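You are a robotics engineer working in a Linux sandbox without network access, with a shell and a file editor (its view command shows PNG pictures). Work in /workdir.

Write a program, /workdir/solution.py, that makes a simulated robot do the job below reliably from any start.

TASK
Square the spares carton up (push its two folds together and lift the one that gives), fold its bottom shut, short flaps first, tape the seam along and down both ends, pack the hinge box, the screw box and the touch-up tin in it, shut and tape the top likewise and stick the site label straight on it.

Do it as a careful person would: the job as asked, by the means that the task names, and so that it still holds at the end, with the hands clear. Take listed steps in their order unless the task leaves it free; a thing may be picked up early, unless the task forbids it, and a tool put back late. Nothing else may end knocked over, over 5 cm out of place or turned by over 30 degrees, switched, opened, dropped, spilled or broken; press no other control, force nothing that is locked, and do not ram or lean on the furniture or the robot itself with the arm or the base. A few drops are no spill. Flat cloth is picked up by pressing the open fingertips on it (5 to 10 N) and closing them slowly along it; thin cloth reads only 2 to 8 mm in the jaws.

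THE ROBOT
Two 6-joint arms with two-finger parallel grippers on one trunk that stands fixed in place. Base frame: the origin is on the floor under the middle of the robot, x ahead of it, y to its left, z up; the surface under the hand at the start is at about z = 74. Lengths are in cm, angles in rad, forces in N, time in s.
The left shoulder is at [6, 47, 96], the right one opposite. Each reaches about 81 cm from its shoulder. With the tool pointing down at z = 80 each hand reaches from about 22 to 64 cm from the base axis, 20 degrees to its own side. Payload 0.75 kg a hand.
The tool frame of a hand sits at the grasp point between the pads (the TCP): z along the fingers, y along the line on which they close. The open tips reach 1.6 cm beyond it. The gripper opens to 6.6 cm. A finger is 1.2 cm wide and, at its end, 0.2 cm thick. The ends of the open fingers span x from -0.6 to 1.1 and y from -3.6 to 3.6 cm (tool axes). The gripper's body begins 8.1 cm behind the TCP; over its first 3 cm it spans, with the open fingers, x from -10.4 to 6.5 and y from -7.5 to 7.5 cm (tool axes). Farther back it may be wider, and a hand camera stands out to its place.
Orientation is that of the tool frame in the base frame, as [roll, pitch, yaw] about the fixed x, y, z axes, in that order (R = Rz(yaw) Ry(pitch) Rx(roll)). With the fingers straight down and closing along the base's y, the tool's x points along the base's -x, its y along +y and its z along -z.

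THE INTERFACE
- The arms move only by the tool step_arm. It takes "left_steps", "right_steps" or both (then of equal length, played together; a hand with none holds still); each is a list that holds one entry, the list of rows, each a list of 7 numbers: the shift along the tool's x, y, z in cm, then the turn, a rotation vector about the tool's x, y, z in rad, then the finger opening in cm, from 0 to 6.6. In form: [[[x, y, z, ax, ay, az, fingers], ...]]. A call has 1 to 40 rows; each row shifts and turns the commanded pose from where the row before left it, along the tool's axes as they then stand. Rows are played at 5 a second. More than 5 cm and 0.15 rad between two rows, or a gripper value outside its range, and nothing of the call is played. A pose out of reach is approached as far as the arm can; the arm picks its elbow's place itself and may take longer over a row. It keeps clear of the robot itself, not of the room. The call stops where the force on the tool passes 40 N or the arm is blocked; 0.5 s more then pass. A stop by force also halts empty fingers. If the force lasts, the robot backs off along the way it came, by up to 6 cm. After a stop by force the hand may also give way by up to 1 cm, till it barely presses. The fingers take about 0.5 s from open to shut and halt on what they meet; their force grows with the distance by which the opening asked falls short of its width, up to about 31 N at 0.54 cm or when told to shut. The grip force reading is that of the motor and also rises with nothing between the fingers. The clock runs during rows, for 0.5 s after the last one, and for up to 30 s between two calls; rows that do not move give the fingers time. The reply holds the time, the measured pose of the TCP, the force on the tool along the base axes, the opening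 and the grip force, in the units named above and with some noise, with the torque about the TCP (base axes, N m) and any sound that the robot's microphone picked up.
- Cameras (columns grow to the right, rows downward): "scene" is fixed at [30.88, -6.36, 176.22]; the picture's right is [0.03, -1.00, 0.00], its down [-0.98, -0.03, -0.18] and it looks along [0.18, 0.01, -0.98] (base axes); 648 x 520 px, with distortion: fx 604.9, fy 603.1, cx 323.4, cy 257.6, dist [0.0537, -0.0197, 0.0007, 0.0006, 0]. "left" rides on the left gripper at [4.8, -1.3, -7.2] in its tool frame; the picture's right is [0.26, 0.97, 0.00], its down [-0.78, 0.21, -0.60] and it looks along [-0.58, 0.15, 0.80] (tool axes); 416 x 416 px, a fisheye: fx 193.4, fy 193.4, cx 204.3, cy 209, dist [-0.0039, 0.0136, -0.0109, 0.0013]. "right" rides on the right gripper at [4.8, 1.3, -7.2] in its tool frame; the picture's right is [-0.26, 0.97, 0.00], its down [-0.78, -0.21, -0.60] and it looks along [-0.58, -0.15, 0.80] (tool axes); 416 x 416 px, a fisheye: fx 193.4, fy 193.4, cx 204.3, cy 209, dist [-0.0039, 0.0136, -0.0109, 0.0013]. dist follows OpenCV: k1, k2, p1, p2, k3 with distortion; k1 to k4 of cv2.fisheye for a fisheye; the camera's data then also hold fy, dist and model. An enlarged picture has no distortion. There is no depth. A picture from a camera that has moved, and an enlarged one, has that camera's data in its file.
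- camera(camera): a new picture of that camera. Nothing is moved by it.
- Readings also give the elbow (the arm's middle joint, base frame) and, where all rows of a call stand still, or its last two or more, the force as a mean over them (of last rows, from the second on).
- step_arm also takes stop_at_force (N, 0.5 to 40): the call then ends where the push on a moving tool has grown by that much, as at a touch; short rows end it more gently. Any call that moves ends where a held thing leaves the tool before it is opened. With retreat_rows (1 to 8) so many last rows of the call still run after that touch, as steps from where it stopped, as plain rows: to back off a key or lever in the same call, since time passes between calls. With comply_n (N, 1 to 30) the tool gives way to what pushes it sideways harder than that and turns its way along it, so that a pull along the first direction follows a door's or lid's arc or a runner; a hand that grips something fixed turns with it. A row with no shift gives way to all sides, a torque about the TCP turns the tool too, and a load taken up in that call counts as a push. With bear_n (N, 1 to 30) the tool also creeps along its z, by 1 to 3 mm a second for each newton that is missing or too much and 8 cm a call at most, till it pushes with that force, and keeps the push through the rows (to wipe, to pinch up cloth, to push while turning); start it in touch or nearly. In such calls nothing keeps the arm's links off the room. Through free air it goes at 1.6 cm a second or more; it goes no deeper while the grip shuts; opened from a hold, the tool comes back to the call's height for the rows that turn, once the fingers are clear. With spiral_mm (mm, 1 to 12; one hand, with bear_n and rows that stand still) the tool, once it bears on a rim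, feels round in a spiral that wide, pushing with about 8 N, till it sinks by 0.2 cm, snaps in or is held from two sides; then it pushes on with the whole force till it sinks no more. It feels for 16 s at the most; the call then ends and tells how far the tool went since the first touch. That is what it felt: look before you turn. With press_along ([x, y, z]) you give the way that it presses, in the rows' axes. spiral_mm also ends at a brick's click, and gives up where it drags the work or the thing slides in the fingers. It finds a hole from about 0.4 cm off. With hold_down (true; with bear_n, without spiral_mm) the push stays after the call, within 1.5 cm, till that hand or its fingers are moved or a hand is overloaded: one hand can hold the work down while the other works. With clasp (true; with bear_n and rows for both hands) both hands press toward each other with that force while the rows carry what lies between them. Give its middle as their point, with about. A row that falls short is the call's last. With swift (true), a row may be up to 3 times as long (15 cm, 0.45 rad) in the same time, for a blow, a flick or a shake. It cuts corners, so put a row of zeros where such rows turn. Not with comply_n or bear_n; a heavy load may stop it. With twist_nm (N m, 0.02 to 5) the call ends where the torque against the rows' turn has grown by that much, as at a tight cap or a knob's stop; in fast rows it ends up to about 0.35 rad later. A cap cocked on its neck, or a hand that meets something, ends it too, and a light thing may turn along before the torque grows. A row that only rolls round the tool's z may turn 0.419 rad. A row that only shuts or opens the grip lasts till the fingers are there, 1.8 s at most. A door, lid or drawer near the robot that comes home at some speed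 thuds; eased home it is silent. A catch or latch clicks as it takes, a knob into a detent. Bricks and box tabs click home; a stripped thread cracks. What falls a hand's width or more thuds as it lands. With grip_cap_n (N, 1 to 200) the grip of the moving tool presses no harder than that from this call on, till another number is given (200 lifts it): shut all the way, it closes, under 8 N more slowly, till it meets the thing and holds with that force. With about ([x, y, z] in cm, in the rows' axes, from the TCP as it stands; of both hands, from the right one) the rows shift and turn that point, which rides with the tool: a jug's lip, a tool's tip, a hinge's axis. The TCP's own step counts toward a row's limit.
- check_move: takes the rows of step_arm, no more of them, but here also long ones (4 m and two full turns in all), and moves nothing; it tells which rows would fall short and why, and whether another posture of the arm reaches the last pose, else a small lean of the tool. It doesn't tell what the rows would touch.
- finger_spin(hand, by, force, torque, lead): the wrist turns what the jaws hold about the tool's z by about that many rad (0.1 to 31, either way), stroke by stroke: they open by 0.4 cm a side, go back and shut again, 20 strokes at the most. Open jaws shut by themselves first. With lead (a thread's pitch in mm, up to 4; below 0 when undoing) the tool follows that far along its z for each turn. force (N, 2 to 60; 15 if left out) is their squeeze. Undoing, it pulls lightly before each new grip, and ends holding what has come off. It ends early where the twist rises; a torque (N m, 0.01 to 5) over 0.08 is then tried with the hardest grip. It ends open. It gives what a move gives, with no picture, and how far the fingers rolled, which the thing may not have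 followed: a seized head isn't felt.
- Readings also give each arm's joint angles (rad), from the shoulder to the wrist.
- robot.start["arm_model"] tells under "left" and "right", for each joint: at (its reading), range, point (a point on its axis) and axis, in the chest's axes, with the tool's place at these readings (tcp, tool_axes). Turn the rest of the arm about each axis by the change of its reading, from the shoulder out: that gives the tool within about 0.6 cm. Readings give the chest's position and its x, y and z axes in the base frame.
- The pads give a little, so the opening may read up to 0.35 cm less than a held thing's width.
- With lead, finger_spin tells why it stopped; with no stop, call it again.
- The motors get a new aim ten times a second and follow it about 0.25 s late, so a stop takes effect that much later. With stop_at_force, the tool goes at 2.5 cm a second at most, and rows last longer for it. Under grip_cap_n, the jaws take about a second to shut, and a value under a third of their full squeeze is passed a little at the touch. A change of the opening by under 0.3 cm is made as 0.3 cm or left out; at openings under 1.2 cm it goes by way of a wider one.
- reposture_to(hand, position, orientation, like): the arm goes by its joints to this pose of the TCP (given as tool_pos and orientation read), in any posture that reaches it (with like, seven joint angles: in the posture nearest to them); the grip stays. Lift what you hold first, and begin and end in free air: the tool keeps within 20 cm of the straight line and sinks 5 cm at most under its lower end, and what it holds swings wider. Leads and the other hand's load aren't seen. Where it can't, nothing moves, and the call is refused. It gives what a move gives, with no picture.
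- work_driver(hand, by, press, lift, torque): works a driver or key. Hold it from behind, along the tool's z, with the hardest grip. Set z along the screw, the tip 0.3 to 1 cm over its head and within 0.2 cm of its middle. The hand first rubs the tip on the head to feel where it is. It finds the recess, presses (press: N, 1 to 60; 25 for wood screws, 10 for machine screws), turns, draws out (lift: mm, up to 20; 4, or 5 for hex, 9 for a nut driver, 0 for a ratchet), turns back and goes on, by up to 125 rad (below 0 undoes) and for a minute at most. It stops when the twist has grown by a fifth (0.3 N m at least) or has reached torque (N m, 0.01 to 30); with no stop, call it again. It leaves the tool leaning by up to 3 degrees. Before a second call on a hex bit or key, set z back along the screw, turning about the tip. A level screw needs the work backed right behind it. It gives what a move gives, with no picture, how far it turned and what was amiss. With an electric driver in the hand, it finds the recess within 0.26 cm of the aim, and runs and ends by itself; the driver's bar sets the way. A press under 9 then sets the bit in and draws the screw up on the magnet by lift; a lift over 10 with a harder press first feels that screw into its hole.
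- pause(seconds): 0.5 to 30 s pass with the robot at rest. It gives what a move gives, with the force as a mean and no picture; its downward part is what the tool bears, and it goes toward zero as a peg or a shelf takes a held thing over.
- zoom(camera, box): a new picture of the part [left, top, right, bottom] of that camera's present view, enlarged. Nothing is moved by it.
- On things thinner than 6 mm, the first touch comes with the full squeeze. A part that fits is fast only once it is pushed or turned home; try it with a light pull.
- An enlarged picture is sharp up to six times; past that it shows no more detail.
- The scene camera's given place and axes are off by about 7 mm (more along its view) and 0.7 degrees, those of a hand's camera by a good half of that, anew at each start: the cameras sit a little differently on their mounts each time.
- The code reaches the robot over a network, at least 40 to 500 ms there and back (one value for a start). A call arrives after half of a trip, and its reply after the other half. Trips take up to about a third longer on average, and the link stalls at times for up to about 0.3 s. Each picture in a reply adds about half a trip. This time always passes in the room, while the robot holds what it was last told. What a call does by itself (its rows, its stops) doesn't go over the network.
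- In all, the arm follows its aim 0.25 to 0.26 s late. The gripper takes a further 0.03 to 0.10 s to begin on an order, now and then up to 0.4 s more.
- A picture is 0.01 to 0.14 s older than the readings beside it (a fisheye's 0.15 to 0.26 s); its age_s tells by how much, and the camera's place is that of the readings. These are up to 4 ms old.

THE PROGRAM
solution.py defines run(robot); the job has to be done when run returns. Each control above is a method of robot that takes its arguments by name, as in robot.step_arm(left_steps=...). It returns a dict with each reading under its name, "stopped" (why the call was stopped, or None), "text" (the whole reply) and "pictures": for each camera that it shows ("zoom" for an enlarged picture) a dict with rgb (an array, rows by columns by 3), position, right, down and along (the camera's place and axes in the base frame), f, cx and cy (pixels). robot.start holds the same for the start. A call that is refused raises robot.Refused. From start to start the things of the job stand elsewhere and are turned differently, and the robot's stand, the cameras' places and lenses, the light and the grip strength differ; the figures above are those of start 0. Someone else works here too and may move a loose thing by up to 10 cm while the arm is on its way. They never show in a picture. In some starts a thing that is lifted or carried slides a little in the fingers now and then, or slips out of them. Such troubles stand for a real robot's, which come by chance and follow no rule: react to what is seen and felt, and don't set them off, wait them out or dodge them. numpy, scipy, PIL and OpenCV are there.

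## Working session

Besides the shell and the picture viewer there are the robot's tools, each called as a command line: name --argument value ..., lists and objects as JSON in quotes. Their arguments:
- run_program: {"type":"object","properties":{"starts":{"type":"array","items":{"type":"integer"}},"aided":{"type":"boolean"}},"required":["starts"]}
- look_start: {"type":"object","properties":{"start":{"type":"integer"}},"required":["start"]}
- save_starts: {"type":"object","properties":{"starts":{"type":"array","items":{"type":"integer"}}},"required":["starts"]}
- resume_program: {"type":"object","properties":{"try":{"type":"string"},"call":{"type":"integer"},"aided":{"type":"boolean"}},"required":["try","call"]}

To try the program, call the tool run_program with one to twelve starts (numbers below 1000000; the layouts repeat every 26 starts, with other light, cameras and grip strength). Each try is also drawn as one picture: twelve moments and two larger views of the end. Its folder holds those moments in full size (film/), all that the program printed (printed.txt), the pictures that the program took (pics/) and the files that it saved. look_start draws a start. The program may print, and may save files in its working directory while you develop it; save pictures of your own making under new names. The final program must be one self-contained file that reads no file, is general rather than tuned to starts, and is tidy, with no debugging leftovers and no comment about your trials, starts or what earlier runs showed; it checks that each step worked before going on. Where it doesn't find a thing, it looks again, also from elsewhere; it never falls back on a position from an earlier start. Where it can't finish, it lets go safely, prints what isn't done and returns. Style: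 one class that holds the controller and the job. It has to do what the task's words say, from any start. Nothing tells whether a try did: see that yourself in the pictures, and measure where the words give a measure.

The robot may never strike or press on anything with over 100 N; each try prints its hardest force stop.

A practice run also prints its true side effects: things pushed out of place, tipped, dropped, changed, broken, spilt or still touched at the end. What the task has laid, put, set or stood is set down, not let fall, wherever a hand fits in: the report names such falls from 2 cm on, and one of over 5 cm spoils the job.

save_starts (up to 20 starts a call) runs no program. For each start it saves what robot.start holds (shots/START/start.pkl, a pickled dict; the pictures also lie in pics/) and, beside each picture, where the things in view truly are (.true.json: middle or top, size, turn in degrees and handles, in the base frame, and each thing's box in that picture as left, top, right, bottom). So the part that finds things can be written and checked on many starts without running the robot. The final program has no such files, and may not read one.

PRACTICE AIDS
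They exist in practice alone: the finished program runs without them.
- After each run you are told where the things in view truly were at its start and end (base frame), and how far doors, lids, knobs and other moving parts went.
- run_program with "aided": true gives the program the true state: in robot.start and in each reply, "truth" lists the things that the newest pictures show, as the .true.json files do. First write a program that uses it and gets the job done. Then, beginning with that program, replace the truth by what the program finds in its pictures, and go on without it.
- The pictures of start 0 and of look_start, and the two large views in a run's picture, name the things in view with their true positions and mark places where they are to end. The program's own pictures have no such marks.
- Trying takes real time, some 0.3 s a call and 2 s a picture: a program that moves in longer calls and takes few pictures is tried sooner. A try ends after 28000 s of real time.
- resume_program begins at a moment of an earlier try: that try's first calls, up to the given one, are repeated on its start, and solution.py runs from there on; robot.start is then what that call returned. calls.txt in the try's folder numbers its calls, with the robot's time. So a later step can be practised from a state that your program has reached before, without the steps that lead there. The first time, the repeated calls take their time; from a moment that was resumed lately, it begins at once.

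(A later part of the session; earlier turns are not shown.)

```bash
cd /workdir/src; cat 60_job.py 90_run.py
```

```text
    # ------------------------------------------------------------ making room

    def plan(self):
        """Chooses where on this bench each part of the work is done."""
        def shutting(state, spot):
            rim, later = placed(spot, RIM[state]), placed(spot + DRIFT[state], RIM[state])
            return [*tucking(rim, RESTING[state]), *closing(later), *taping(state, spot + DRIFT[state], gun_grip(), 123, 24),
                    dict(rests=footprint(spot), passes=hull(placed(spot), 18, 0)), *(labelling(later) if state == 'upright' else ())]

        def starting(state, spot):
            return creasing(state, np.r_[spot[:3], 90]) + carrying(state, spot, at['shut', state], 1.2)

        def filling(spot):
            return packing('hinge box', spot)[:3] + packing('screw box', spot)[:3]
        at = self.stations
        for name, script, usual in (
                (('shut', 'inverted'), lambda spot: shutting('inverted', spot), (42, -11, 160)),
                (('shut', 'upright'), lambda spot: shutting('upright', spot), (44, -10, 158)),
                ('square', squaring, (44.5, np.clip(self.spots['flat'][1], -14, -6), 0)),
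                (('crease', 'inverted'), lambda v: standing_up(np.r_[at['square'], 76], v[3:], v[:3])[4:] + starting('inverted', v), (39, -2, 90, 38, -2, 1)),
                ('flip', lambda spot: sliding(at['shut', 'inverted'], spot) + flipping(spot, spot), (40, -10, 180)),
                (('crease', 'upright'), lambda spot: carrying('upright', at['flip'], spot, 1.2) + filling(spot) + starting('upright', spot), (40, -2, 90))):
            at[name] = self.arrange(script, usual)
            self.reserve(script(at[name]))
        self.planned['packing'] = block(placed(at['crease', 'upright']), [27, 20, 40])

    def reserve(self, script):
        """Adds what a script sweeps near the table to the zone that is kept free of the goods."""
        balls = np.vstack([self.zone, *self.trace(script)[2]])
        self.zone = balls[balls[:, 2] - balls[:, 3] < TABLE + 7]

    def make_room(self):
        """Sets aside the goods that lie in the way of the work, or where the carton would keep the hand from them."""
        def in_the_way(name):
            return gap(self.zone, self.obstacles[name]) < 1.5 or self.best_hold(name, True, ('plate', 'label', 'packing'))[1] < 0.3
        for _ in range(6):
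            crowding = list(filter(in_the_way, GOODS))
            if not crowding:
                return
            name = max(crowding, key=lambda name: min(1, self.best_hold(name, False)[1]))
            self.park(name, self.pick(name, False))
        raise RuntimeError('the goods are still in the way')

    def free_spot(self, name, hold):
        """A free spot, not far off, for the thing in the left hand."""
        def worth(spot):
            outline = app(placed(spot), ring)
            balls = np.column_stack([outline, np.zeros(len(outline))])
            room = min(outline[:, 0].min() - self.edges[0], self.edges[1] - outline[:, 1].max(),
                       gap(self.zone, bulk(name, spot)) - 1.5, gap(balls, self.planned['packing']) - 8,
                       *(gap(balls, self.obstacles[other]) - 2 for other in ('label', 'carton', *GOODS) if other in self.obstacles))
            return min(room, 2.5) - 0.02 * norm((spot - self.spots[name])[:2])
        ring = np.array(list(itertools.product((-0.5, 0, 0.5), (-0.5, 0.5), [0.5]))) * GOODS[name]
        spots = [np.array(spot) for spot in itertools.product(np.arange(self.edges[0] + 4, 62, 2), np.arange(self.edges[1] - 4.5, 12, -2), (0, 90))]
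        options = [(spot + [0, 0, turn],) for spot in sorted(spots, key=worth, reverse=True)[:15] for turn in (0, 180)]
        return self.choose(lambda spot: parking(name, spot, hold), options, self.obstacles.keys() - {'table'})[0][0]

    def best_hold(self, name, to_pack, names=None):
        """The hold on one of the goods and the way to lift it that keep clear of all else, and the room that they leave."""
        spot, length = self.spots[name], GOODS[name][0]
        away = -2.5 * Rz(self.spots['label'][2])[:, 0]
        turns = sorted(range(0, 360, 30) if name == 'tin' else (0, 180), key=lambda turn: abs(wrap(spot[2] + turn + 20)))
        alongs = [0] if name == 'tin' else np.array((0.5, 0.1, 1) if to_pack else (0, 1, -1)) * 0.35 * (length - 5)
        styles = itertools.product((0, 16, -16), (0 * away, away), alongs, [PITCH] if to_pack else [0, PITCH, 35], turns)
        options = [(goods_hold(along, turn, pitch), draw, tilt) for tilt, draw, along, pitch, turn in styles]
        return self.choose(functools.partial(taking, name, spot), options, names or self.obstacles.keys() - {'table', name})

    def pick(self, name, to_pack):
        """Takes one of the goods with the left hand; gives the hand's pose in the thing's frame."""
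        script = self.approach(name, lambda: taking(name, self.spots[name], *self.best_hold(name, to_pack)[0]), 'left')
        self.play(script, 0, 3)
        self.check_width(name)
        hold = self.best_hold(name, to_pack)[0][0] @ inv(self.aim('left')) @ self.tool('left')
        del self.obstacles[name]
        self.in_hand, self.load['left'] = (name, hold), goods_load(name, hold)
        self.play(script[3:])
        return hold

    def check_width(self, name):
        if abs(self.width('left') - GOODS[name][1] + 0.1) > 0.45:
            raise RuntimeError(f'the {name} is not in the jaws')

    def put(self, name, script):
        try:
            self.play(script, 0, 3)
            self.check_width(name)
        except RuntimeError:
            if self.tool('left')[2, 3] < script[0]['left'][2, 3] - 2:
                self.move(left=script[0]['left'], speed=8)
            raise
        self.in_hand = None
        self.play(script, 3)

    def park(self, name, hold):
        spot = self.free_spot(name, hold)
        self.put(name, parking(name, spot, hold))
        self.note(name, spot)
        self.find(name, [self.look('left')], 5)

    # ------------------------------------------------------------ making up the carton

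    def bring_flat(self):
        """Brings the flat carton to where both hands can square it."""
        def script():
            spot = self.spots['flat']
            style = self.choose(lambda *style: shifting(spot, station, *style), itertools.product((20, 35, 8), (1, -1)), FIXED)[0]
            goal[:], steps = station, shifting(spot, station, *style)
            if min(self.trace(steps)[1]) < 0.8 or self.margins(steps, ('label', 'gun')).min() < -1.4:
                goal[:] = np.r_[self.arrange(lambda place: shifting(np.r_[place, spot[2]], station, *style), station[:2]), spot[2]]
                steps = dragging(spot, goal)
            return steps
        station, goal = self.stations['square'], np.zeros(3)
        enough = min(1, self.margins(squaring(station), FIXED).min() - 0.7)
        for _ in range(6):
            spot = self.locate('flat')
            if self.margins(squaring(spot), FIXED).min() > enough or change(spot, station) < 1:
                return
            self.reserve(script())
            self.make_room()
            self.play(self.approach('flat', script))
            self.note('flat', goal)
            self.withdraw()
        raise RuntimeError('the flat carton does not follow the hands')

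    def square_up(self):
        def span():
            return norm(app(self.tool('left'), [0.6, 0, 1.6]) - app(self.tool('right'), [0.6, 0, 1.6]))
        for height, force in ((0.9, 16), (1.0, 18), (0.78, 20), (0.9, 22), (1.1, 18), (0.7, 22)):
            self.bring_flat()
            self.reserve(squaring(self.spots['flat']))
            self.make_room()
            self.play(self.approach('flat', lambda: squeezing(self.spots['flat'], height, force)))
            spot, shut = self.spots['flat'], span()
            if shut > 39.5:
                self.play(levering(spot))
                if span() < shut - 0.9:
                    break
                self.play(lowering(spot), 0, 1)
            self.play(lowering(spot), 1)
            self.withdraw()
        else:
            raise RuntimeError('the flat carton does not give')
        self.play(raising(spot))
        if self.review('lying', np.r_[spot, 76])[3] < 55:
            raise RuntimeError('the carton did not stay open')

    def review(self, state, spot):
        """Takes the hands away and finds the carton, which should now be in this state at this spot."""
        self.note(state, spot)
        self.withdraw()
        return self.locate(state)

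    def stand_up(self):
        def script():
            return standing_up(self.spots['lying'], turn, station)
        station = self.stations['crease', 'inverted']
        if self.state == 'lying':
            turn = self.arrange(lambda turn: standing_up(self.spots['lying'], turn, station)[4:], station[3:])
            self.play(self.approach('lying', script))
            self.review('inverted', np.r_[station[:3], 90, 0, 0, 0, 0])

    def carry(self, purpose):
        """Brings the open carton to its station for this purpose."""
        state, station = self.state, self.stations[purpose, self.state]
        for tolerance in (1, 1.3, 2):
            if change(self.spots[state], station) < tolerance:
                return
            self.play(self.approach(state, lambda: carrying(state, self.spots[state], station, 1.2)))
            self.review(state, np.r_[station[:3], self.spots[state][3:]])
        raise RuntimeError('the carton does not stay where it is put')

    def fold_shorts(self):
        state = self.state
        self.carry('crease')
        self.play(self.approach(state, lambda: creasing(state, self.spots[state])))
        spot = self.review(state, np.r_[self.spots[state][:4], [RESTING[state]] * 2, self.spots[state][6:]])
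        points = [app(flap(placed(spot, RIM[state]), i, RESTING[state]), [along, 0, 4]) for i in (0, 1) for along in (-3, 0, 3)]
        self.confirm('lit card', points, 'the short flaps did not stay down')

    def fold_longs(self):
        """Folds the long flaps over the short ones; the left hand goes on holding them."""
        state = self.state
        if self.spots[state][7] < 20:
            self.carry('shut')
            self.play(self.approach(state, lambda: tucking(placed(self.spots[state], RIM[state]), RESTING[state])))
            if self.locate(state, np.r_[self.spots[state][:4], 82, 82, 0, 30])[7] < 20:
                raise RuntimeError('the first long flap did not go over the short ones')
        spot = self.spots[state]
        self.note(state, np.r_[spot[:6], 25, 40])
        self.play(self.best(closing, itertools.product([placed(spot, RIM[state])], (45, 37, 30), (0, 15, -15))))
        self.note(state, np.r_[spot[:3], [90] * 5])
        self.travel('right', self.above('right', app(placed(spot), [-9, 6, 0])))
        rim = placed(self.locate(state), RIM[state])
        self.confirm('lit card', app(rim, [(x, y, 0) for x in (-2, 0) for y in (-2, -1, 1, 2)]), 'the long flaps are not shut')
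        plain, across, turn = max(self.seam(view, rim) for view in self.latest if view['camera'] != 'left')
        if plain > 2:
            self.note(state, self.spots[state] + np.r_[across * rim[:2, 1], turn, [0] * 5])

    def turn_over(self):
        def turned():
            return np.r_[self.spots['inverted'][0], station[1:]]
        station = self.stations['flip']
        if self.state == 'inverted':
            if change(self.spots['inverted'], turned()) > 2:
                self.play(self.approach('inverted', lambda: sliding(self.spots['inverted'], turned())))
                self.review('inverted', np.r_[turned(), [90] * 5])
            self.play(self.approach('inverted', lambda: flipping(self.spots['inverted'], station)))
            self.review('upright', np.r_[station, 90, 0, 0, 0, 0])

    def pack(self, name):
        self.carry('crease')
        hold = self.pick(name, True)
        self.put(name, self.approach('upright', lambda: packing(name, self.spots['upright'], hold[2, 3])))

    # ------------------------------------------------------------ tape and label

    def take_gun(self):
        steps = self.approach('gun', lambda: self.best(fetching, itertools.product([self.spots['gun']], TWISTS, ROLLS), NEAR_GUN), 'right')
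        self.play(steps, 0, 3)
        if not 1.6 < self.width('right') < 2.6:
            raise RuntimeError('the gun is not in the jaws')
        del self.obstacles['gun']
        self.grip_on_gun = gun_grip()
        self.play(steps, 3)

    def check_grip(self):
        """Sees how the gun now sits in the right hand."""
        views = [self.look('right'), self.look('scene')]
        T = gun_grip() @ inv(self.tool('right'))
        views[0]['arms'], views[1]['arms'] = np.zeros((0, 4)), carried(T, views[1]['arms'][:-len(GUN_BALLS) - 8])
        for view in views:
            view.update(mount=T @ self.eye(view), camera='known')
        spots, shares = max((self.fit(views, {'slip': (0, 0, swing)}, (1.2, 0.7, 0.4, 0.2, 0.15)) for swing in (-14, -6, 1, 8, 16, 28)),
                            key=lambda result: result[1]['slip'])
        if shares['slip'] < 0.3 or not 1.6 < self.width('right') < 2.6:
            raise RuntimeError('the gun has slipped')
        self.grip_on_gun = inv(slipped(spots['slip'])) @ gun_grip()
        self.load['right'] = gun_load(self.grip_on_gun)

    def lay_gun_down(self):
        options = [(self.spots['gun'] + [0, 0, turn], self.grip_on_gun, roll) for turn in TWISTS for roll in (*ROLLS, 0)]
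        option = self.choose(returning, options, NEAR_GUN)[0]
        self.play(returning(*option))
        self.note('gun', option[0])

    def tape(self):
        def script():
            return self.best(functools.partial(taping, self.state, self.spots[self.state], self.grip_on_gun), styles)
        styles = sorted(itertools.product(range(124, 111, -4), range(15, 31, 3), (0, 4, 8)), key=lambda style: np.dot(style, (-1, 1, 2)))
        self.take_gun()
        self.travel('right', self.trace(script())[0][0])
        self.check_grip()
        self.play(script())
        self.check_grip()
        self.lay_gun_down()

    def shut(self):
        self.fold_longs()
        self.attempt(self.tape, ['right'])
        rim = placed(self.review(self.state, self.spots[self.state]), RIM[self.state])
        self.confirm('tape', app(rim, [(along, 1, 0) for along in range(-11, 12)]), 'the tape is not on the seam')

    def peel_label(self):
        def script():
            return self.best(peeling, [(self.spots['label'], turn) for turn in (0, -15, 15, -30, 30, -45)], ('plate', 'carton'))
        if self.load['left'] is not LABEL_LOAD:
            steps = self.approach('label', script)
            self.play(steps, 0, 4)
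            if self.width('left') > 0.35:
                raise RuntimeError('the jaws have caught the feeder')
            self.play(steps, 4)

    def stick_label(self):
        def script():
            return labelling(placed(self.spots['upright'], RIM['upright']), grip)
        grip = np.eye(4)
        if self.load['left'] is LABEL_LOAD:
            self.play(self.approach('upright', script), 0, 2)
            for _ in range(3):
                error = self.label_error('hanging label', LABEL_START)
                if change(error, (0, 0, 0)) < 0.5:
                    break
                grip = inv(placed(error, 0)) @ grip
                self.play(script(), 1, 2)
            self.play(script(), 2)
        self.play(smoothing(placed(self.spots['upright'], RIM['upright'])))
        self.review('upright', self.spots['upright'])
        if change(self.label_error('stuck label', LABEL_START + 1.6 * X), (0, 0, 0)) > 2:
            print('The label is on the carton, but not straight.')

    def label_error(self, name, place):
        """How far the label's near edge is off this place on the lid, and how far it is turned against the seam."""
        carton, views = self.spots['upright'], [self.look('scene')]
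        frame = placed(carton) @ pose(place)
        spots, shares = max((self.fit(views, {name: np.r_[frame[:2, 3], carton[2] + turn]}, (2, 1.2, 0.7, 0.4, 0.3)) for turn in (180, 165, 195, 150, 210)),
                            key=lambda result: result[1][name])
        if shares[name] < 0.3:
            raise RuntimeError('the label is not over the carton')
        return np.r_[app(inv(frame), [*spots[name][:2], 0])[:2], wrap(spots[name][2] - carton[2] - 180)]

    # ------------------------------------------------------------ the whole job

    def let_go(self, hands):
        """Frees the hands from the work; what they carry is put down first."""
        self.relax(*hands)
        loaded = [hand for hand in hands if self.load[hand]['weight'] and self.width(hand) > 1.2]
        empty = [hand for hand in hands if hand not in loaded and self.load[hand] is not LABEL_LOAD]
        self.load.update(dict.fromkeys(empty, NO_LOAD))
        self.move(jaws={hand: np.clip(self.width(hand) + 1, 3, 6.6) if hand in empty else self.jaw[hand] for hand in hands}, wait=2)
        for hand in hands:
            with contextlib.suppress(RuntimeError):
                self.move(**{hand: shifted(back(self.aim(hand), 3), 3 * Z)}, speed=8)
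            if hand == 'left' and hand in loaded:
                self.park(*self.in_hand)
            elif hand in loaded:
                with contextlib.suppress(RuntimeError):
                    self.check_grip()
                self.lay_gun_down()
            self.withdraw(hand)

    def attempt(self, step, hands=HANDS, tries=4):
        """Does a step; after a mishap it frees these hands, looks where the carton is and starts the step anew."""
        for number in range(tries):
            try:
                if number:
                    self.let_go(hands)
                    if self.stations and hands == HANDS:
                        self.locate(self.state)
                return step()
            except RuntimeError as mishap:
                if number == tries - 1:
                    raise
                self.report(mishap)

    def report(self, mishap):
        print(f'Trying again, as {mishap}.')

    def work(self):
        steps = [('look the bench over', self.survey), ('plan the work', self.plan), ('make room', self.make_room),
                 ('square the carton up', self.square_up), ('stand it bottom up', self.stand_up),
                 ('fold the short bottom flaps', self.fold_shorts), ('shut and tape the bottom', self.shut), ('turn it over', self.turn_over),
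                 *((f'pack the {name}', functools.partial(self.pack, name)) for name in GOODS),
                 ('fold the short top flaps', self.fold_shorts), ('shut and tape the top', self.shut),
                 ('peel the label off', self.peel_label), ('stick it on', self.stick_label)]
        for number, (_, step) in enumerate(steps):
            try:
                self.attempt(step)
            except RuntimeError as mishap:
                print(f'Stopping, as {mishap}. Not done: {", ".join(what for what, _ in steps[number:])}.')
                with contextlib.suppress(RuntimeError):
                    self.let_go(HANDS)
                return
        print('The carton is packed, taped and labelled.')


def run(robot):
    Packer(robot).work()
```

```bash
cd /workdir/src; cat 50_seeing.py 55_finding.py
```

```text
    # ------------------------------------------------------------ looking

    def view(self, camera, picture):
        """A picture with what is needed to measure in it."""
        if camera not in self.grey:
            self.grey[camera] = table_grey(picture)
        arms = [self.balls(h, self.joints(h), self.width(h)) for h in HANDS if h != camera]
        if camera in HANDS:
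            arms.append(carried(self.tool(camera), finger_balls(self.width(camera)) * [1, 1, 1, 1.35]))
        view = {'camera': camera, 'picture': picture, 'maps': colour_maps(picture, self.grey[camera]),
                'arms': np.vstack(arms), 'mount': camera_pose(picture)}
        if camera in HANDS:
            view.update(motors=self.motors(camera), mount=inv(self.reading(camera)) @ view['mount'])
        return view

    def look(self, camera):
        return self.view(camera, self.call('camera', camera=camera)['pictures'][camera])

    def looks(self, name):
        """Views by the scene camera and by each empty hand that is near the thing."""
        near = [h for h in HANDS if self.load[h] is NO_LOAD and norm(self.aim(h)[:2, 3] - self.spots[name][:2]) < 42]
        self.latest = [self.look(camera) for camera in (*near, 'scene')]
        return self.latest

    def eye(self, view, error=None):
        """Where the camera of a view truly was."""
        camera = view['camera']
        error = self.errors[camera] if error is None else error
        T = view['mount'] @ offset(error[-6:])
        return footing(camera, error) @ fk(camera, view['motors'] + error[:6]) @ T if camera in HANDS else T

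    def overhead(self, views, points, colours):
        """The colours' maps at these points, blended from all views, and the weight that each view has at each point."""
        sums, weights = dict.fromkeys(colours, 0), []
        for view in views:
            eye = self.eye(view)
            pixels, way = project(view['picture'], eye, points), eye[:3, 3] - points
            weight = sample(view['maps']['known'], pixels) * ramp(way[..., 2] / norm(way), 0.55, 0.9) * (way @ eye[:3, 2] < 0)
            weights.append(weight * ~hidden(eye[:3, 3], points, view['arms']) * np.minimum(view['picture']['f'] / norm(way), 10))
            for c in colours:
                sums[c] = sums[c] + (sample(view['maps'][c], pixels).T * weights[-1].T).T
        return {c: np.float32(sums[c].T / (sum(weights).T + 0.05)).T for c in colours}, np.array(weights)

    def table_edge(self, views, points, contrast):
        """The first row of these points on the table's plane at which the table ends in a straight line, or the view does."""
        maps, weights = self.overhead(views, points, ['rgb'])
        usable = (weights.sum(axis=0) > 1) & (np.abs(app(inv(placed(self.spots['flat'])), points) + 8.5 * Y) > (16, 23, 1)).any(axis=-1)
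        change = np.ma.masked_array(maps['rgb'][4:] - maps['rgb'][:-4], np.dstack([~(usable[4:] & usable[:-4])] * 3))
        strength = norm(np.ma.median(change, axis=1).filled(1))
        return points[3 + np.argmax(np.r_[strength, 1] > contrast), 0]

    def seam(self, view, rim):
        """The dark line between the long flaps: how plain it is, how far it lies off the rim's middle and how far it is turned."""
        best, across = (0, 0, 0), np.arange(-50, 51) * 0.06
        maps, weights = self.overhead([view], app(rim, grid(np.arange(-44, 45) / 4, across, 0)), ['rgb', 'card'])
        light = maps['rgb'].mean(axis=2) + 0.05
        beside, card = (np.minimum(np.roll(a, 7, 1), np.roll(a, -7, 1)) for a in (light, maps['card'] * (weights[0] > 0.3)))
        groove = np.clip(1 - light / beside, 0, 0.5) * card
        for turn in np.arange(-7, 7.1, 0.25):
            line = sum(np.roll(row, -round((i - 44) / 4 * sin(turn) / 0.06)) for i, row in enumerate(groove)) / 4
            best = max(best, (line.max() - np.median(line), across[line.argmax()], turn))
        return best

    def match(self, views, name, spot, reach, turns):
        """The best match of a thing within reach (cm) of a spot and at these turns from it: its score, up to 1, and its spot."""
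        parts = shape(name, spot)
        height = max(p[1][2, 3] for p in parts)
        radius = max(norm(p[1][:2, 3] - spot[:2]) + norm(p[2]) for p in parts) + 2
        step = max(0.3, radius / 50)
        inner, outer = (np.arange(-int(r / step), int(r / step) + 1) * step for r in (radius, radius + reach))
        maps, weights = self.overhead(views, grid(spot[0] + outer, spot[1] + outer, height), {p[0] for p in parts} - {'any'})
        unseen = np.float32(0.35 * ramp(weights.sum(axis=0), 0.5, 0))
        origin = np.average([self.eye(view)[:3, 3] for view in views], axis=0, weights=weights.sum(axis=(1, 2)) + 1e-9)
        best = (-1, spot)
        for turn in turns:
            turned = np.r_[spot[:2], spot[2] + turn, spot[3:]]
            seen, score = cast(origin, grid(spot[0] + inner, spot[1] + inner, height), shape(name, turned)), 0
            for colour, values in maps.items():
                inside = seen == colour
                around = (cv2.blur(np.float32(inside), (9, 9)) > 0.1) & ~inside & (seen != 'any')
                template = np.float32(inside / max(1, inside.sum()) - around / max(1, around.sum()))
                score = score + cv2.matchTemplate(values + unseen, template, cv2.TM_CCORR) / len(maps)
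            where = np.array(np.unravel_index(score.argmax(), score.shape))
            if score.max() > best[0]:
                best = (float(score.max()), np.r_[turned[:2] + (where - (len(score) - 1) / 2) * step, turned[2:]])
        return best

    def fit(self, views, spots, reaches, calibrate=False):
        """Moves the things (and the cameras' and joints' errors) till their outlines lie on those in the views.

        Gives the spots, and for each thing the share of its outline that the better views show there.
        """
        state = {name: np.array(spot, float) for name, spot in spots.items()}
        prior = {name: (spot.copy(), spread(spot)) for name, spot in state.items()}
        for camera in {view['camera'] for view in views} if calibrate else ():
            state[camera] = self.errors[camera].copy()
            prior[camera] = (0, ERROR_SPREAD[camera in HANDS])
        ends = np.cumsum([0] + [len(x) for x in state.values()])
        columns = {key: slice(a, b) for key, a, b in zip(state, ends, ends[1:])}
        for reach in reaches:
            bodies = {name: [shape(name, state[name] + d) for d in nudges(prior[name][1])] for name in spots}
            slopes, misses, noise, shares = [], [], [], {name: [0.0] for name in spots}
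            for view in views:
                camera, picture = view['camera'], view['picture']
                eyes = [self.eye(view, state[camera] + d) for d in nudges(prior[camera][1])] if calibrate else [self.eye(view)]
                for name, body in bodies.items():
                    index, local, found, normal, count = outline(view, eyes[0], body[0], reach)
                    if len(index) < 4:
                        continue
                    points = [placed_points(parts, index, local) for parts in body]
                    slope = np.zeros((len(index), ends[-1]))
                    for key, pairs in ((name, [(eyes[0], p) for p in points]), (camera, [(e, points[0]) for e in eyes])):
                        miss = np.column_stack([((project(picture, *pair) - found) * normal).sum(axis=1) for pair in pairs])
                        if key in columns:
                            slope[:, columns[key]] = (miss[:, 1:] - miss[:, :1]) / NUDGE
                    pixel = norm(points[0] - eyes[0][:3, 3]) / picture['f']
                    slopes.append(slope), misses.append(miss[:, 0]), noise.append(np.hypot(0.4, max(0.06, reach / 5) / pixel))
                    shares[name].append((np.abs(miss[:, 0]) < np.hypot(0.8, 0.2 / pixel)).sum() / max(count, 20))
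            if not slopes:
                return spots, dict.fromkeys(spots, 0.0)
            noise = np.concatenate(noise)
            slope, miss = np.vstack(slopes) / noise[:, None], np.concatenate(misses) / noise
            drift, step = np.concatenate([(state[key] - prior[key][0]) / prior[key][1] for key in state]), np.zeros(ends[-1])
            for _ in range(8):
                weighted = slope.T / (1 + (miss + slope @ step) ** 2) / 6
                step = -np.linalg.solve(weighted @ slope + np.eye(ends[-1]), weighted @ miss + drift)
            for key in state:
                state[key] += step[columns[key]] * prior[key][1]
        for camera in state.keys() - spots.keys():
            if camera in HANDS:
                self.q[camera] = self.q[camera] + (state[camera] - self.errors[camera])[:6]
            self.errors[camera] = state[camera]
        return {name: state[name] for name in spots}, {name: sorted(found)[-1 - len(found) // 5] for name, found in shares.items()}

    # ------------------------------------------------------------ finding the things

    def note(self, name, spot):
        self.spots[name] = np.array(spot, float)
        self.obstacles['carton' if name in CARTON else name] = bulk(name, spot)
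        if name in CARTON:
            self.state = name

    def find(self, name, views, reach=12, search=False):
        """Looks for a thing where it was last seen, then within reach (cm) of there; tells whether it was found."""
        def fitted(guess):
            spots, shares = self.fit(views, {name: guess}, (2, 1.2, 0.7, 0.4, 0.3))
            return shares[name], spots[name]
        share, spot = (0, None) if search else fitted(self.spots[name])
        if share < 0.8:
            guess = self.match(views, name, self.spots[name], reach, TURNS.get(name, range(-24, 25, 6)))[1]
            share, spot = max((share, spot), fitted(guess), key=lambda result: result[0])
        if share > 0.4:
            self.note(name, spot)
        return share > 0.4

    def withdraw(self, *hands):
        for hand in hands or HANDS:
            if np.abs(self.q[hand] - self.rest[hand]).max() > 0.1:
                self.travel(hand, self.rest[hand], speed=25)

    def resting(self, hand, camera):
        """A posture to wait in, in which the arm hides little of the bench from a camera at this place."""
        bench = grid(np.arange(26, 60, 2), np.arange(-34, 20, 2), TABLE + 8)
        postures = [REST + [turn, lean, -lean, 0, 0, 0] for lean in (0, -0.3) for turn in (0, -0.4, -0.8, 0.3)]
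        return min(postures, key=lambda q: hidden(camera, bench, self.balls(hand, q) + [0, 0, 0, 1.5]).mean() + 0.03 * norm(q - REST))

    def above(self, hand, place):
        """The pose from which a hand's camera looks down on a place."""
        way = np.r_[place[:2], 104] - shoulder(hand)
        heading, distance = math.degrees(math.atan2(way[1], way[0])), np.clip(norm(way), 25, 46)
        R = Rz(heading) @ DOWN @ Ry(10 - min(norm(way) - distance, 30))
        return pose(shoulder(hand) + distance * unit(way) + 5 * Z * ('carton' in self.obstacles), R)

    def locate(self, name, guess=None, reach=12):
        """Finds a thing from where the hands are or, failing that, with a hand's camera over it."""
        if guess is not None:
            self.note(name, guess)
        if not self.find(name, self.looks(name), reach):
            hand = 'left' if self.spots[name][1] > -5 and not self.push['left'].any() or self.load['right']['weight'] else 'right'
            self.withdraw(hand)
            scene = self.look('scene')
            self.travel(hand, self.above(hand, self.spots[name]))
            if not self.find(name, [scene, self.look(hand)], 2 * reach):
                raise RuntimeError(f'the {name} {"carton " * (name in CARTON)}is not to be seen')
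        return self.spots[name]

    def confirm(self, colour, points, complaint):
        """Makes sure that the latest views show this colour at most of those points that they can see."""
        maps, weights = self.overhead(self.latest, np.array([points]), [colour])
        if weights.max() > 1 and np.average(maps[colour], weights=weights.sum(axis=0)) < 0.35:
            raise RuntimeError(complaint)

    def approach(self, name, script, camera=None):
        """Plays a script's first, free steps, following the thing if it has been moved meanwhile; gives the script as it then stands.

        If a hand's camera is named, that alone is used, and the script is aimed by it.
        """
        for _ in range(4):
            before, steps = self.spots[name], script()
            hands = [hand for step in steps[:2] for hand in HANDS if step.get('free') and hand in step]
            self.play(steps, 0, len(hands))
            if self.find(name, [self.look(camera)] if camera else self.looks(name)) and change(self.spots[name], before) < 1.5:
                self.note(name, self.spots[name] if camera else before)
                return script()
            self.withdraw(*hands)
            if change(self.locate(name, before), before) < 1:
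                return script()
        raise RuntimeError('the work does not keep still')

    def sights(self, hand, target):
        """Postures, as unlike as can be, from which a hand's camera sees the target."""
        found, random = [], np.random.default_rng(0)
        heading, other = math.degrees(math.atan2(*(target - shoulder(hand))[1::-1])), self.balls(OTHER[hand], self.q[OTHER[hand]])
        for _ in range(600):
            wrist = shoulder(hand) + Rz(heading + random.uniform(-35, 35)) @ [random.uniform(28, 56), 0, random.uniform(4, 30)]
            R = axes(target - wrist, -Rz(heading)[:, 0]) @ Rz(random.uniform(-100, 100)) @ Ry(random.uniform(-5, 30)) @ Rx(random.uniform(-25, 25))
            q, spare = ik(hand, pose(wrist + HAND * R[:, 2], R))
            if spare > 2 and self.room(hand, q) > 0.3 and q[4] > 0.4:
                balls = self.balls(hand, q)
                if min(gap(balls, obstacle) for obstacle in self.obstacles.values()) > 3 and gap_between(balls, other) > 5:
                    found.append(q)
        chosen = [self.q[hand]]
        for _ in range(9):
            chosen.append(max(found, key=lambda q: norm((q - np.array(chosen)) * [2, 2, 2, 1, 1.5, 0.7]).min()))
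        for i in range(1, 9):
            chosen[i:] = sorted(chosen[i:], key=lambda q: np.abs(q - chosen[i - 1]).max())
        return chosen[1:]

    def survey(self):
        """Looks at the bench from many sides, to find all things and how far the joints and cameras are off."""
        self.obstacles['unknown'] = block(pose([60, 0, 78]), [200, 200, 12]) + block(pose([80, -15, 90]), [40, 80, 26])
        self.spots = {name: np.array(middle, float) for name, (middle, _) in SEARCH.items()}
        camera = np.array(self.robot.start['pictures']['scene']['position'])
        self.obstacles['camera'] = block(pose(camera), [8, 8, 8])
        self.rest = {hand: self.resting(hand, camera) for hand in HANDS}
        self.withdraw()
        views = [self.look('scene')]
        if not self.find('flat', views, SEARCH['flat'][1], True):
            self.locate('flat')
        first = self.spots['flat']
        for hand in HANDS:
            for q in self.sights(hand, app(placed(first), [0, -8.5, 1])):
                self.travel(hand, q, speed=25)
                views.append(self.look(hand))
            for x, y in ((42, 22), (50, 32)) if hand == 'left' else ((48, -52),):
                self.travel(hand, pose([x, y, 100], DOWN @ Ry(10)), speed=25)
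                views.append(self.look(hand))
            self.withdraw(hand)
        if norm((self.locate('flat') - first) * [1, 1, 0.3]) > 0.5:
            raise RuntimeError('the carton was moved during the survey')
        spots, shares = self.fit(views, {'flat': first}, (5, 4, 3, 2, 1.2, 0.7, 0.4), calibrate=True)
        if shares['flat'] < 0.3:
            raise RuntimeError('the views do not agree')
        self.note('flat', spots['flat'])
        for name in ('label', 'gun', *GOODS):
            if not self.find(name, views, SEARCH[name][1], True):
                self.locate(name, reach=SEARCH[name][1])
        things = {name: self.spots[name] for name in ('flat', 'label', 'gun', *GOODS)}
        for name, spot in self.fit(views, things, (0.7, 0.4, 0.3), calibrate=True)[0].items():
            self.note(name, spot)
        self.note('leaflet', self.match(views, 'leaflet', self.spots['leaflet'], SEARCH['leaflet'][1], TURNS['leaflet'])[1])
        front = self.table_edge(views, grid(np.arange(39, 19, -0.25), np.arange(-60, 30, 0.5), TABLE), 0.07)[0]
        left = self.table_edge(views, grid(np.arange(front + 2, 72, 0.5), np.arange(24, 50, 0.25), TABLE).swapaxes(0, 1), 0.2)[1]
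        self.edges = (front, left)
        del self.obstacles['unknown']
```

```bash
cd /workdir/src; cat dev_overlay.py dry.py pl.py
```

```text
# ================================================================ development overlay
import os, pickle, sys, time
np.set_printoptions(precision=2, suppress=True, linewidth=220)


def log(*a):
    with open('log.txt', 'a') as f:
        print(*a, file=f)


class Dev(Packer):
    TRACE = ()
    share = []

    def __init__(self, robot, state=None):
        self.calls, self.things, self.stage = 0, {}, ''
        if state:
            self.robot = robot
            self.__dict__.update(pickle.load(open(state, 'rb'))); self.errors['known'] = np.zeros(6); self.heard = []
            self.load = {h: NO_LOAD if not len(l['balls']) else l if l['weight'] else LABEL_LOAD for h, l in self.load.items()}
            self.__dict__.setdefault('planned', {}); self.__dict__.setdefault('rest', dict.fromkeys(HANDS, REST)); self.obstacles.update(STAND)
            self.latest = []; self.__dict__.setdefault('in_hand', None); self.__dict__.setdefault('state', [n for n in CARTON if n in self.spots][-1])
        else:
            super().__init__(robot)
            self.truths(robot.start)
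        self.number = -1

    def save(self, name):
        d = {k: v for k, v in self.__dict__.items() if k not in ('robot', 'script', 'latest')}
        d['now'] = {k: v for k, v in self.now.items() if k != 'pictures'}
        pickle.dump(d, open(name + '.pkl', 'wb'))
        log(f'== {name} call {self.calls} t {self.now["time"]:.0f}')

    def truths(self, r):
        for t in r.get('truth', []):
            self.things[t['name'].replace('spares carton ', '')] = dict(t, call=self.calls)

    def where(self):
        f, out = sys._getframe(2), []
        while f:
            if f.f_code.co_name not in ('call', 'move', 'travel', 'grip', 'relax', 'where', 'run', 'look', 'looks', '<listcomp>', 'wrapped', 'play', 'approach', 'withdraw', '<module>', '<lambda>') and 'solution' in f.f_code.co_filename:
                out.append(f'{f.f_code.co_name}:{f.f_lineno}')
            f = f.f_back
        return out[0] if out else ''

    def call(self, name, **k):
        self.calls += 1
        r = super().call(name, **k)
        self.truths(r)
        if name in ('camera', 'zoom'):
            for cam, p in r['pictures'].items():
                os.makedirs('dump', exist_ok=True)
                pickle.dump(dict(pic=p, src=k['camera'], now={a: v for a, v in self.now.items() if a != 'pictures'}, things=self.things, errors=self.errors,
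                                 grey=self.grey, spots=self.spots, where=self.where(), calls=self.calls), open(f'dump/{self.calls:04d}_{k["camera"]}.pkl', 'wb'))
        else:
            extra = [l for l in r['text'].split('\n') if l and not l.startswith(('left_', 'right_', 'time', 'chest', 'left joints', 'right joints', 'stops so far'))]
            if extra:
                log('  NOTE', self.calls, ' | '.join(extra)[:230])
        return r

    def play(self, script, first=0, last=None):
        w = self.why(script)
        if w and w != self.__dict__.get('script'): log('  tight', self.where(), w)
        self.script = w
        super().play(script, first, last)

    def report(self, e):
        import traceback
        log('TROUBLE', e, [(t.name, t.lineno) for t in traceback.extract_tb(e.__traceback__) if t.name not in ('attempt', 'move', 'play')])
        self.call('camera', camera='scene'); self.angles()

    def confirm(self, colour, points, complaint):
        maps, weights = self.overhead(self.latest, np.array([points]), [colour])
        log('  confirm', colour, ''.join('-' if w < .3 else str(min(9, int(m * 10))) for m, w in zip(maps[colour][0], weights.sum(axis=0)[0])))
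        super().confirm(colour, points, complaint)

    def seam(self, view, rim):
        r = super().seam(view, rim); log('  seam', view['camera'], np.round(r, 2)); return r

    def label_error(self, name, place):
        self.share = []
        try: e = super().label_error(name, place)
        finally: log('  label shares', np.round([s[name] for s in self.share], 2))
        t, c = self.things.get('site label'), self.things.get('inside')
        log('  label', name, e.round(1), 'true yaw', t and c and round(wrap(t['yaw'] + 90 - c['yaw'], 180), 1))
        return e

    def attempt(self, step, hands=HANDS, tries=4):
        name = '_'.join([step.func.__name__, step.args[0].split()[0]]) if hasattr(step, 'func') else step.__name__
        if hands != HANDS:
            self.save(f'{self.number}t')
            return super().attempt(step, hands, tries)
        self.number += 1
        if self.number < FIRST: return
        if self.number >= LAST: raise KeyboardInterrupt
        log(f'#### {self.number} {name} t={self.now["time"]:.0f} cpu={time.process_time():.0f}')
        try: super().attempt(step, hands, tries)
        except RuntimeError as e:
            self.report(e); log('FAILED', name); raise
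        self.angles(); self.save(str(self.number + 1))
        if name == 'plan': log(self.edges, self.stations)
        if name == 'shut' and PEEK: self.peek(self.state)

    def why(b, script, lim=0.6):
        out = {}
        def put(k, v):
            if v < lim: out[k] = min(out.get(k, 9), round(float(v), 1))
        post, _, _ = b.trace(script)
        for h in HANDS:
            q = None; jaw = b.jaw[h]; load = b.load[h]
            for n, st in enumerate(script):
                jaw = st.get('jaws', {}).get(h, jaw); ps = st.get(h, [])
                for T in [ps] if isinstance(ps, np.ndarray) else ps:
                    load = st.get('load', load); T = inv(footing(h, b.errors[h])) @ T
                    if st.get('free') or q is None:
                        q = post[n] if st.get('free') else b.q[h]; sg = np.sign(q[4])
                    q, r = ik_near(h, T, q); put(f'{h[0]}{n}reach', r + .3); put(f'{h[0]}{n}strength', strength(h, q, load['weight'])); m = q - b.errors[h][:6]; d = np.minimum(m - LIMITS[:, 0], LIMITS[:, 1] - m)
                    put(f'{h[0]}{n}j{d.argmin()+1}', 25 * d.min()); put(f'{h[0]}{n}sing', 4.3 * min(sg * q[4], sg * m[4]))
                    B = b.balls(h, q, jaw, load)
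                    for o in FIXED:
                        if o in b.obstacles and not (o == 'gun' and any('load' in s and s['load']['weight'] > 3 for s in script)) and not (o == 'label' and any(s.get('load') is LABEL_LOAD for s in script)): g = gaps(B, b.obstacles[o]); put(f'{h[0]}{n}{o}#{g.argmin()}', g.min() + lim)
        for n, st in enumerate(script):
            if 'passes' in st:
                for o in (*FIXED, *GOODS):
                    if o in b.obstacles: put(f'c{n}{o}', gap(np.column_stack([st['passes'], 0 * st['passes'][:, 0]]), b.obstacles[o]) + lim)
            if 'rests' in st: put(f'rest{n}', st['rests'][:, 0].min() - b.edges[0] + 3.5 + lim)
        return ' '.join(f'{k}={v if k[-1] in "hg" or k[-2] == "j" else round(v - lim, 1)}' for k, v in out.items())

    def move(self, left=None, right=None, **k):
        try:
            super().move(left, right, **k)
        finally:
            out = [f'[{self.calls}] {self.where()}']
            for h, g in zip(HANDS, (left, right)):
                if g is not None or h in (k.get('jaws') or {}) or h in (k.get('push') or {}):
                    M = self.tool(h)
                    out.append(f"{h[0].upper()} p{M[:3, 3].round(1)} e{(M[:3, 3] - self.aim(h)[:3, 3]).round(1)} F{np.round(self.now[h + '_force'])} w{self.width(h)}")
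            if self.load['right']['weight'] > 3 and right is not None:
                st = 'upright' if 'upright' in self.spots else 'inverted'; K = inv(placed(self.spots[st], RIM[st]))
                G = K @ self.tool('right') @ inv(self.grip_on_gun)
                out.append(f"roller {app(G, ROLLER).round(1)} aim {app(K @ self.aim('right') @ inv(self.grip_on_gun), ROLLER).round(1)} s{math.degrees(math.atan2(-G[2, 0], -G[0, 0])):.0f}")
            log(*out)
        if self.where().split(':')[0] in self.TRACE:
            self.snap()

    def true_spot(self, name):
        T = self.things
        if name in RIM and 'inside' in T:
            t = T['inside']; f = 'bottom' if name == 'inverted' else 'top'
            return np.array([*t['top'][:2], self.spots[name][2] + wrap(t['yaw'] - self.spots[name][2], 180), T['left wall']['now']]
                            + [T.get(f'{w} {f} flap', {}).get('now', np.nan) for w in ('left', 'right', 'front', 'back')])
        k, dy = {'flat': ('spares carton', 90), 'lying': ('spares carton', 90), 'hinge box': ('hinge box', 0), 'screw box': ('screw box', 90), 'tin': ('touch-up tin', 0),
                 'gun': ('red tape gun', 0), 'label': ('site label', 90)}.get(name, (None, 0))
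        if k in T:
            return np.array([*T[k]['centre'][:2], wrap(T[k]['yaw'] + dy)] + ([T['left wall']['now']] if name == 'lying' else []), float)

    def fit(self, views, spots, reaches, calibrate=False):
        r = super().fit(views, spots, reaches, calibrate)
        if not isinstance(self.share, list): self.share = []
        self.share.append(r[1])
        return r

    def find(self, name, views, *a, **k):
        self.share = []
        ok = super().find(name, views, *a, **k); t = self.true_spot(name)
        log(f'  find {name} {"" if ok else "FAILED"} share {np.round([s[name] for s in self.share], 2)} {self.spots[name].round(1)} true {None if t is None else t.round(1)}')
        return ok

    def stage_(self, name, *a):
        log(f'#### {name} {a} t={self.now["time"]:.0f} cpu={time.process_time():.0f}')
        getattr(self, name)(*a)
        self.angles(); self.save('_'.join([name, *[x.split()[0] for x in a if isinstance(x, str)]]))

    def snap(self, size=56):
        p = self.robot.start['pictures']['scene'] if 'scene0' not in self.__dict__ else self.scene0
        t = self.things['inside']['top']
        d = np.array([t[0], t[1], 86]) - p['position']; z = d @ p['along']
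        u, v, r = p['cx'] + p['f'] * (d @ p['right']) / z, p['cy'] + p['f'] * (d @ p['down']) / z, size / 2 * p['f'] / z
        self.call('zoom', camera='scene', box=[int(b) for b in (max(0, u - r * 1.24), max(0, v - r), min(647, u + r * 1.24), min(519, v + r))])
        self.angles()

    def angles(self):
        ab = lambda n: ''.join(w[0] for w in n.split())
        new = {n: t for n, t in self.things.items() if t['call'] == self.calls}
        s = ' '.join(f"{ab(n)}={t['now']:.0f}" for n, t in sorted(new.items(), key=lambda x: x[0].split()[::-1]) if 'now' in t)
        for n, t in new.items():
            if n in ('spares carton', 'inside'):
                s += f" | {n[:6]} {t.get('centre', t.get('top'))} y{t.get('yaw')} t{t.get('tilt')}"
        log('       T', s)


    def check_grip(self):
        self.share = []
        super().check_grip(); G = inv(self.grip_on_gun @ inv(gun_grip()))
        log('  slip', np.round([s['slip'] for s in self.share], 2), 'roller', app(G, ROLLER) - ROLLER, 'swing', round(math.degrees(math.atan2(G[0, 2], G[0, 0])), 1))
        if 'red tape gun' in self.things: self.gun_truth()

    def gun_truth(self):
        g = self.things['red tape gun']; G = inv(self.tool('right') @ inv(self.grip_on_gun))
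        a, h = app(G, np.add(g['centre'], [.45, .45, 0])), app(G, np.add(g['handles'][0], [.45, .45, 0]))
        log(f"  gun in hand (age {self.calls - g['call']}): centre {(a - [0, 0, 2.9]).round(1)} handle {(h - [-9.3, -1.7, 2.9]).round(1)} pivot {math.degrees(math.atan2((h - a)[2], (a - h)[0])):.1f}")

    def peek(self, state):
        K = placed(self.spots[state], RIM[state])
        for hand, T in (('left', pose(app(K, [23, -3, 6]), Rz(-35) @ DOWN)), ('right', pose(app(K, [-23, 3, 5]), Ry(-35) @ Rz(150) @ DOWN))):
            try: self.travel(hand, T, 6.6); self.look(hand); self.withdraw(hand)
            except RuntimeError as e: log('peek', e)
"""Whole job on a stand-in robot with perception stubbed: python3 dry.py LAYOUTS (uses ../solution.py dev build)."""
import sys,os,pickle,time,traceback,numpy as np
sys.path.insert(0,'/workdir/src'); import fake
LAY=pickle.load(open('/workdir/layouts.pkl','rb'))
src=compile(open('/workdir/solution.py').read(),'solution.py','exec')
for i in map(int,sys.argv[1:]):
    os.makedirs(f'/tmp/dry/{i}',exist_ok=True); os.chdir(f'/tmp/dry/{i}')
    if os.path.exists('log.txt'): os.remove('log.txt')
    G={'__name__':'solution'}; exec(src,G); Dev=G['Dev']; G['STIFFNESS']=G['STIFFNESS']*1e4; G['TRAIL_UP']=G['TRAIL_UP']*0; G['TRAIL_DOWN']=G['TRAIL_DOWN']*0
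    class Dry(Dev):
        def survey(s):
            sp,(f,l)=LAY[i]
            f=20.7 if i in (16,19) else 35.7 if i in (12,13,24) else 30.7 if i in (0,20,25) else 25.7
            if i==1: l=48
            s.edges=(f,l)
            for n,v in sp.items(): s.note(n,v)
            s.withdraw()
        def check_grip(s): pass
        def look(s,c): return {'camera':c}
        def seam(s,*a): return (0,0,0)
        def find(s,n,*a,**k): s.note(n,s.spots[n]); return True
        def call(s,name,**k):
            r=Dev.call(s,name,**k); s.heard+=['rip','snap']; return r
        def width(s,h):
            if s.jaw[h]>0: return s.jaw[h]
            f=sys._getframe(1)
            if f.f_code.co_name=='check_width': return G['GOODS'][f.f_locals['name']][1]
            return 2.2 if f.f_code.co_name=='take_gun' or s.load[h]['weight'] else 0.25
        def confirm(s,*a): pass
        def label_error(s,*a): return np.zeros(3)
    if os.path.exists('/workdir/src/dry_extra.py'): exec(open('/workdir/src/dry_extra.py').read())
    G['Dev']=Dry; G['STATE'],G['FIRST'],G['LAST'],G['PEEK']=None,0,99,False; G['print']=lambda *a,**k: print(*a,**k) if k else None
    f=fake.Fake(G,pickle.load(open(f'/workdir/shots/{i}/start.pkl','rb'))); t=time.time()
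    G['run'](f)
    bad=[l.strip()[:230] for l in open('log.txt') if l.startswith(('FAILED','TROUBLE','  tight'))]
    bad=list(dict.fromkeys(bad))
    print(i,round(f.t),'s cpu',round(time.time()-t),*['\n    '+x for x in bad],flush=True)
exec(open('/workdir/src/vz.py').read())
LAY=pickle.load(open('/workdir/layouts.pkl','rb'))
def bench(i):
    b=Packer(R0(pickle.load(open(f'/workdir/shots/{i}/start.pkl','rb')))); sp,(f,l)=LAY[i]
    f=20.7 if i in (16,19) else 35.7 if i in (12,13,24) else 30.7 if i in (0,20,25) else 25.7
    if i==1: l=48
    b.edges=(f,l); b.spots=dict(sp)
    for n,s in sp.items(): b.obstacles[n]=bulk(n,s)
    return b
def why(b,script,names=FIXED,lim=1.5):
    out={}
    def put(k,v):
        if v<lim: out[k]=min(out.get(k,9),round(float(v),1))
    post,_,_=b.trace(script)
    for h in HANDS:
        q=None; jaw=b.jaw[h]; load=b.load[h]
        for n,st in enumerate(script):
            jaw=st.get('jaws',{}).get(h,jaw); ps=st.get(h,[])
            for T in [ps] if isinstance(ps,np.ndarray) else ps:
                load=st.get('load',load); T=inv(footing(h,b.errors[h]))@T
                if st.get('free') or q is None:
                    q=post[n] if norm(b.place(h,post[n])[:3,3]-(footing(h,b.errors[h])@T)[:3,3])<2 else ik(h,T)[0]
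                    sg=np.sign(q[4])
                q,r=ik_near(h,T,q); put(f'{h[0]}{n}reach',r+.3); put(f'{h[0]}{n}strength',strength(h,q,load['weight'])); m=q-b.errors[h][:6]; d=np.minimum(m-LIMITS[:,0],LIMITS[:,1]-m)
                put(f'{h[0]}{n}j{d.argmin()+1}',25*d.min()); put(f'{h[0]}{n}sing',np.interp(sg*q[4],(-2, 0.07, 0.14, 0.27, 2), (-40, 0.6, 0.8, 2, 40)))
                B=b.balls(h,q,jaw,load)
                for o in names:
                    if o in b.obstacles: g=gaps(B,b.obstacles[o]); put(f'{h[0]}{n}{o}#{g.argmin()}',g.min())
    for n,st in enumerate(script):
        if 'passes' in st:
            for o in names:
                if o in b.obstacles: put(f'c{n}{o}',gap(np.column_stack([st['passes'],0*st['passes'][:,0]]),b.obstacles[o]))
        if 'rests' in st: put(f'rest{n}',st['rests'][:,0].min()-b.edges[0]+3.5)
    return ' '.join(f'{k}={v}' for k,v in out.items())
```

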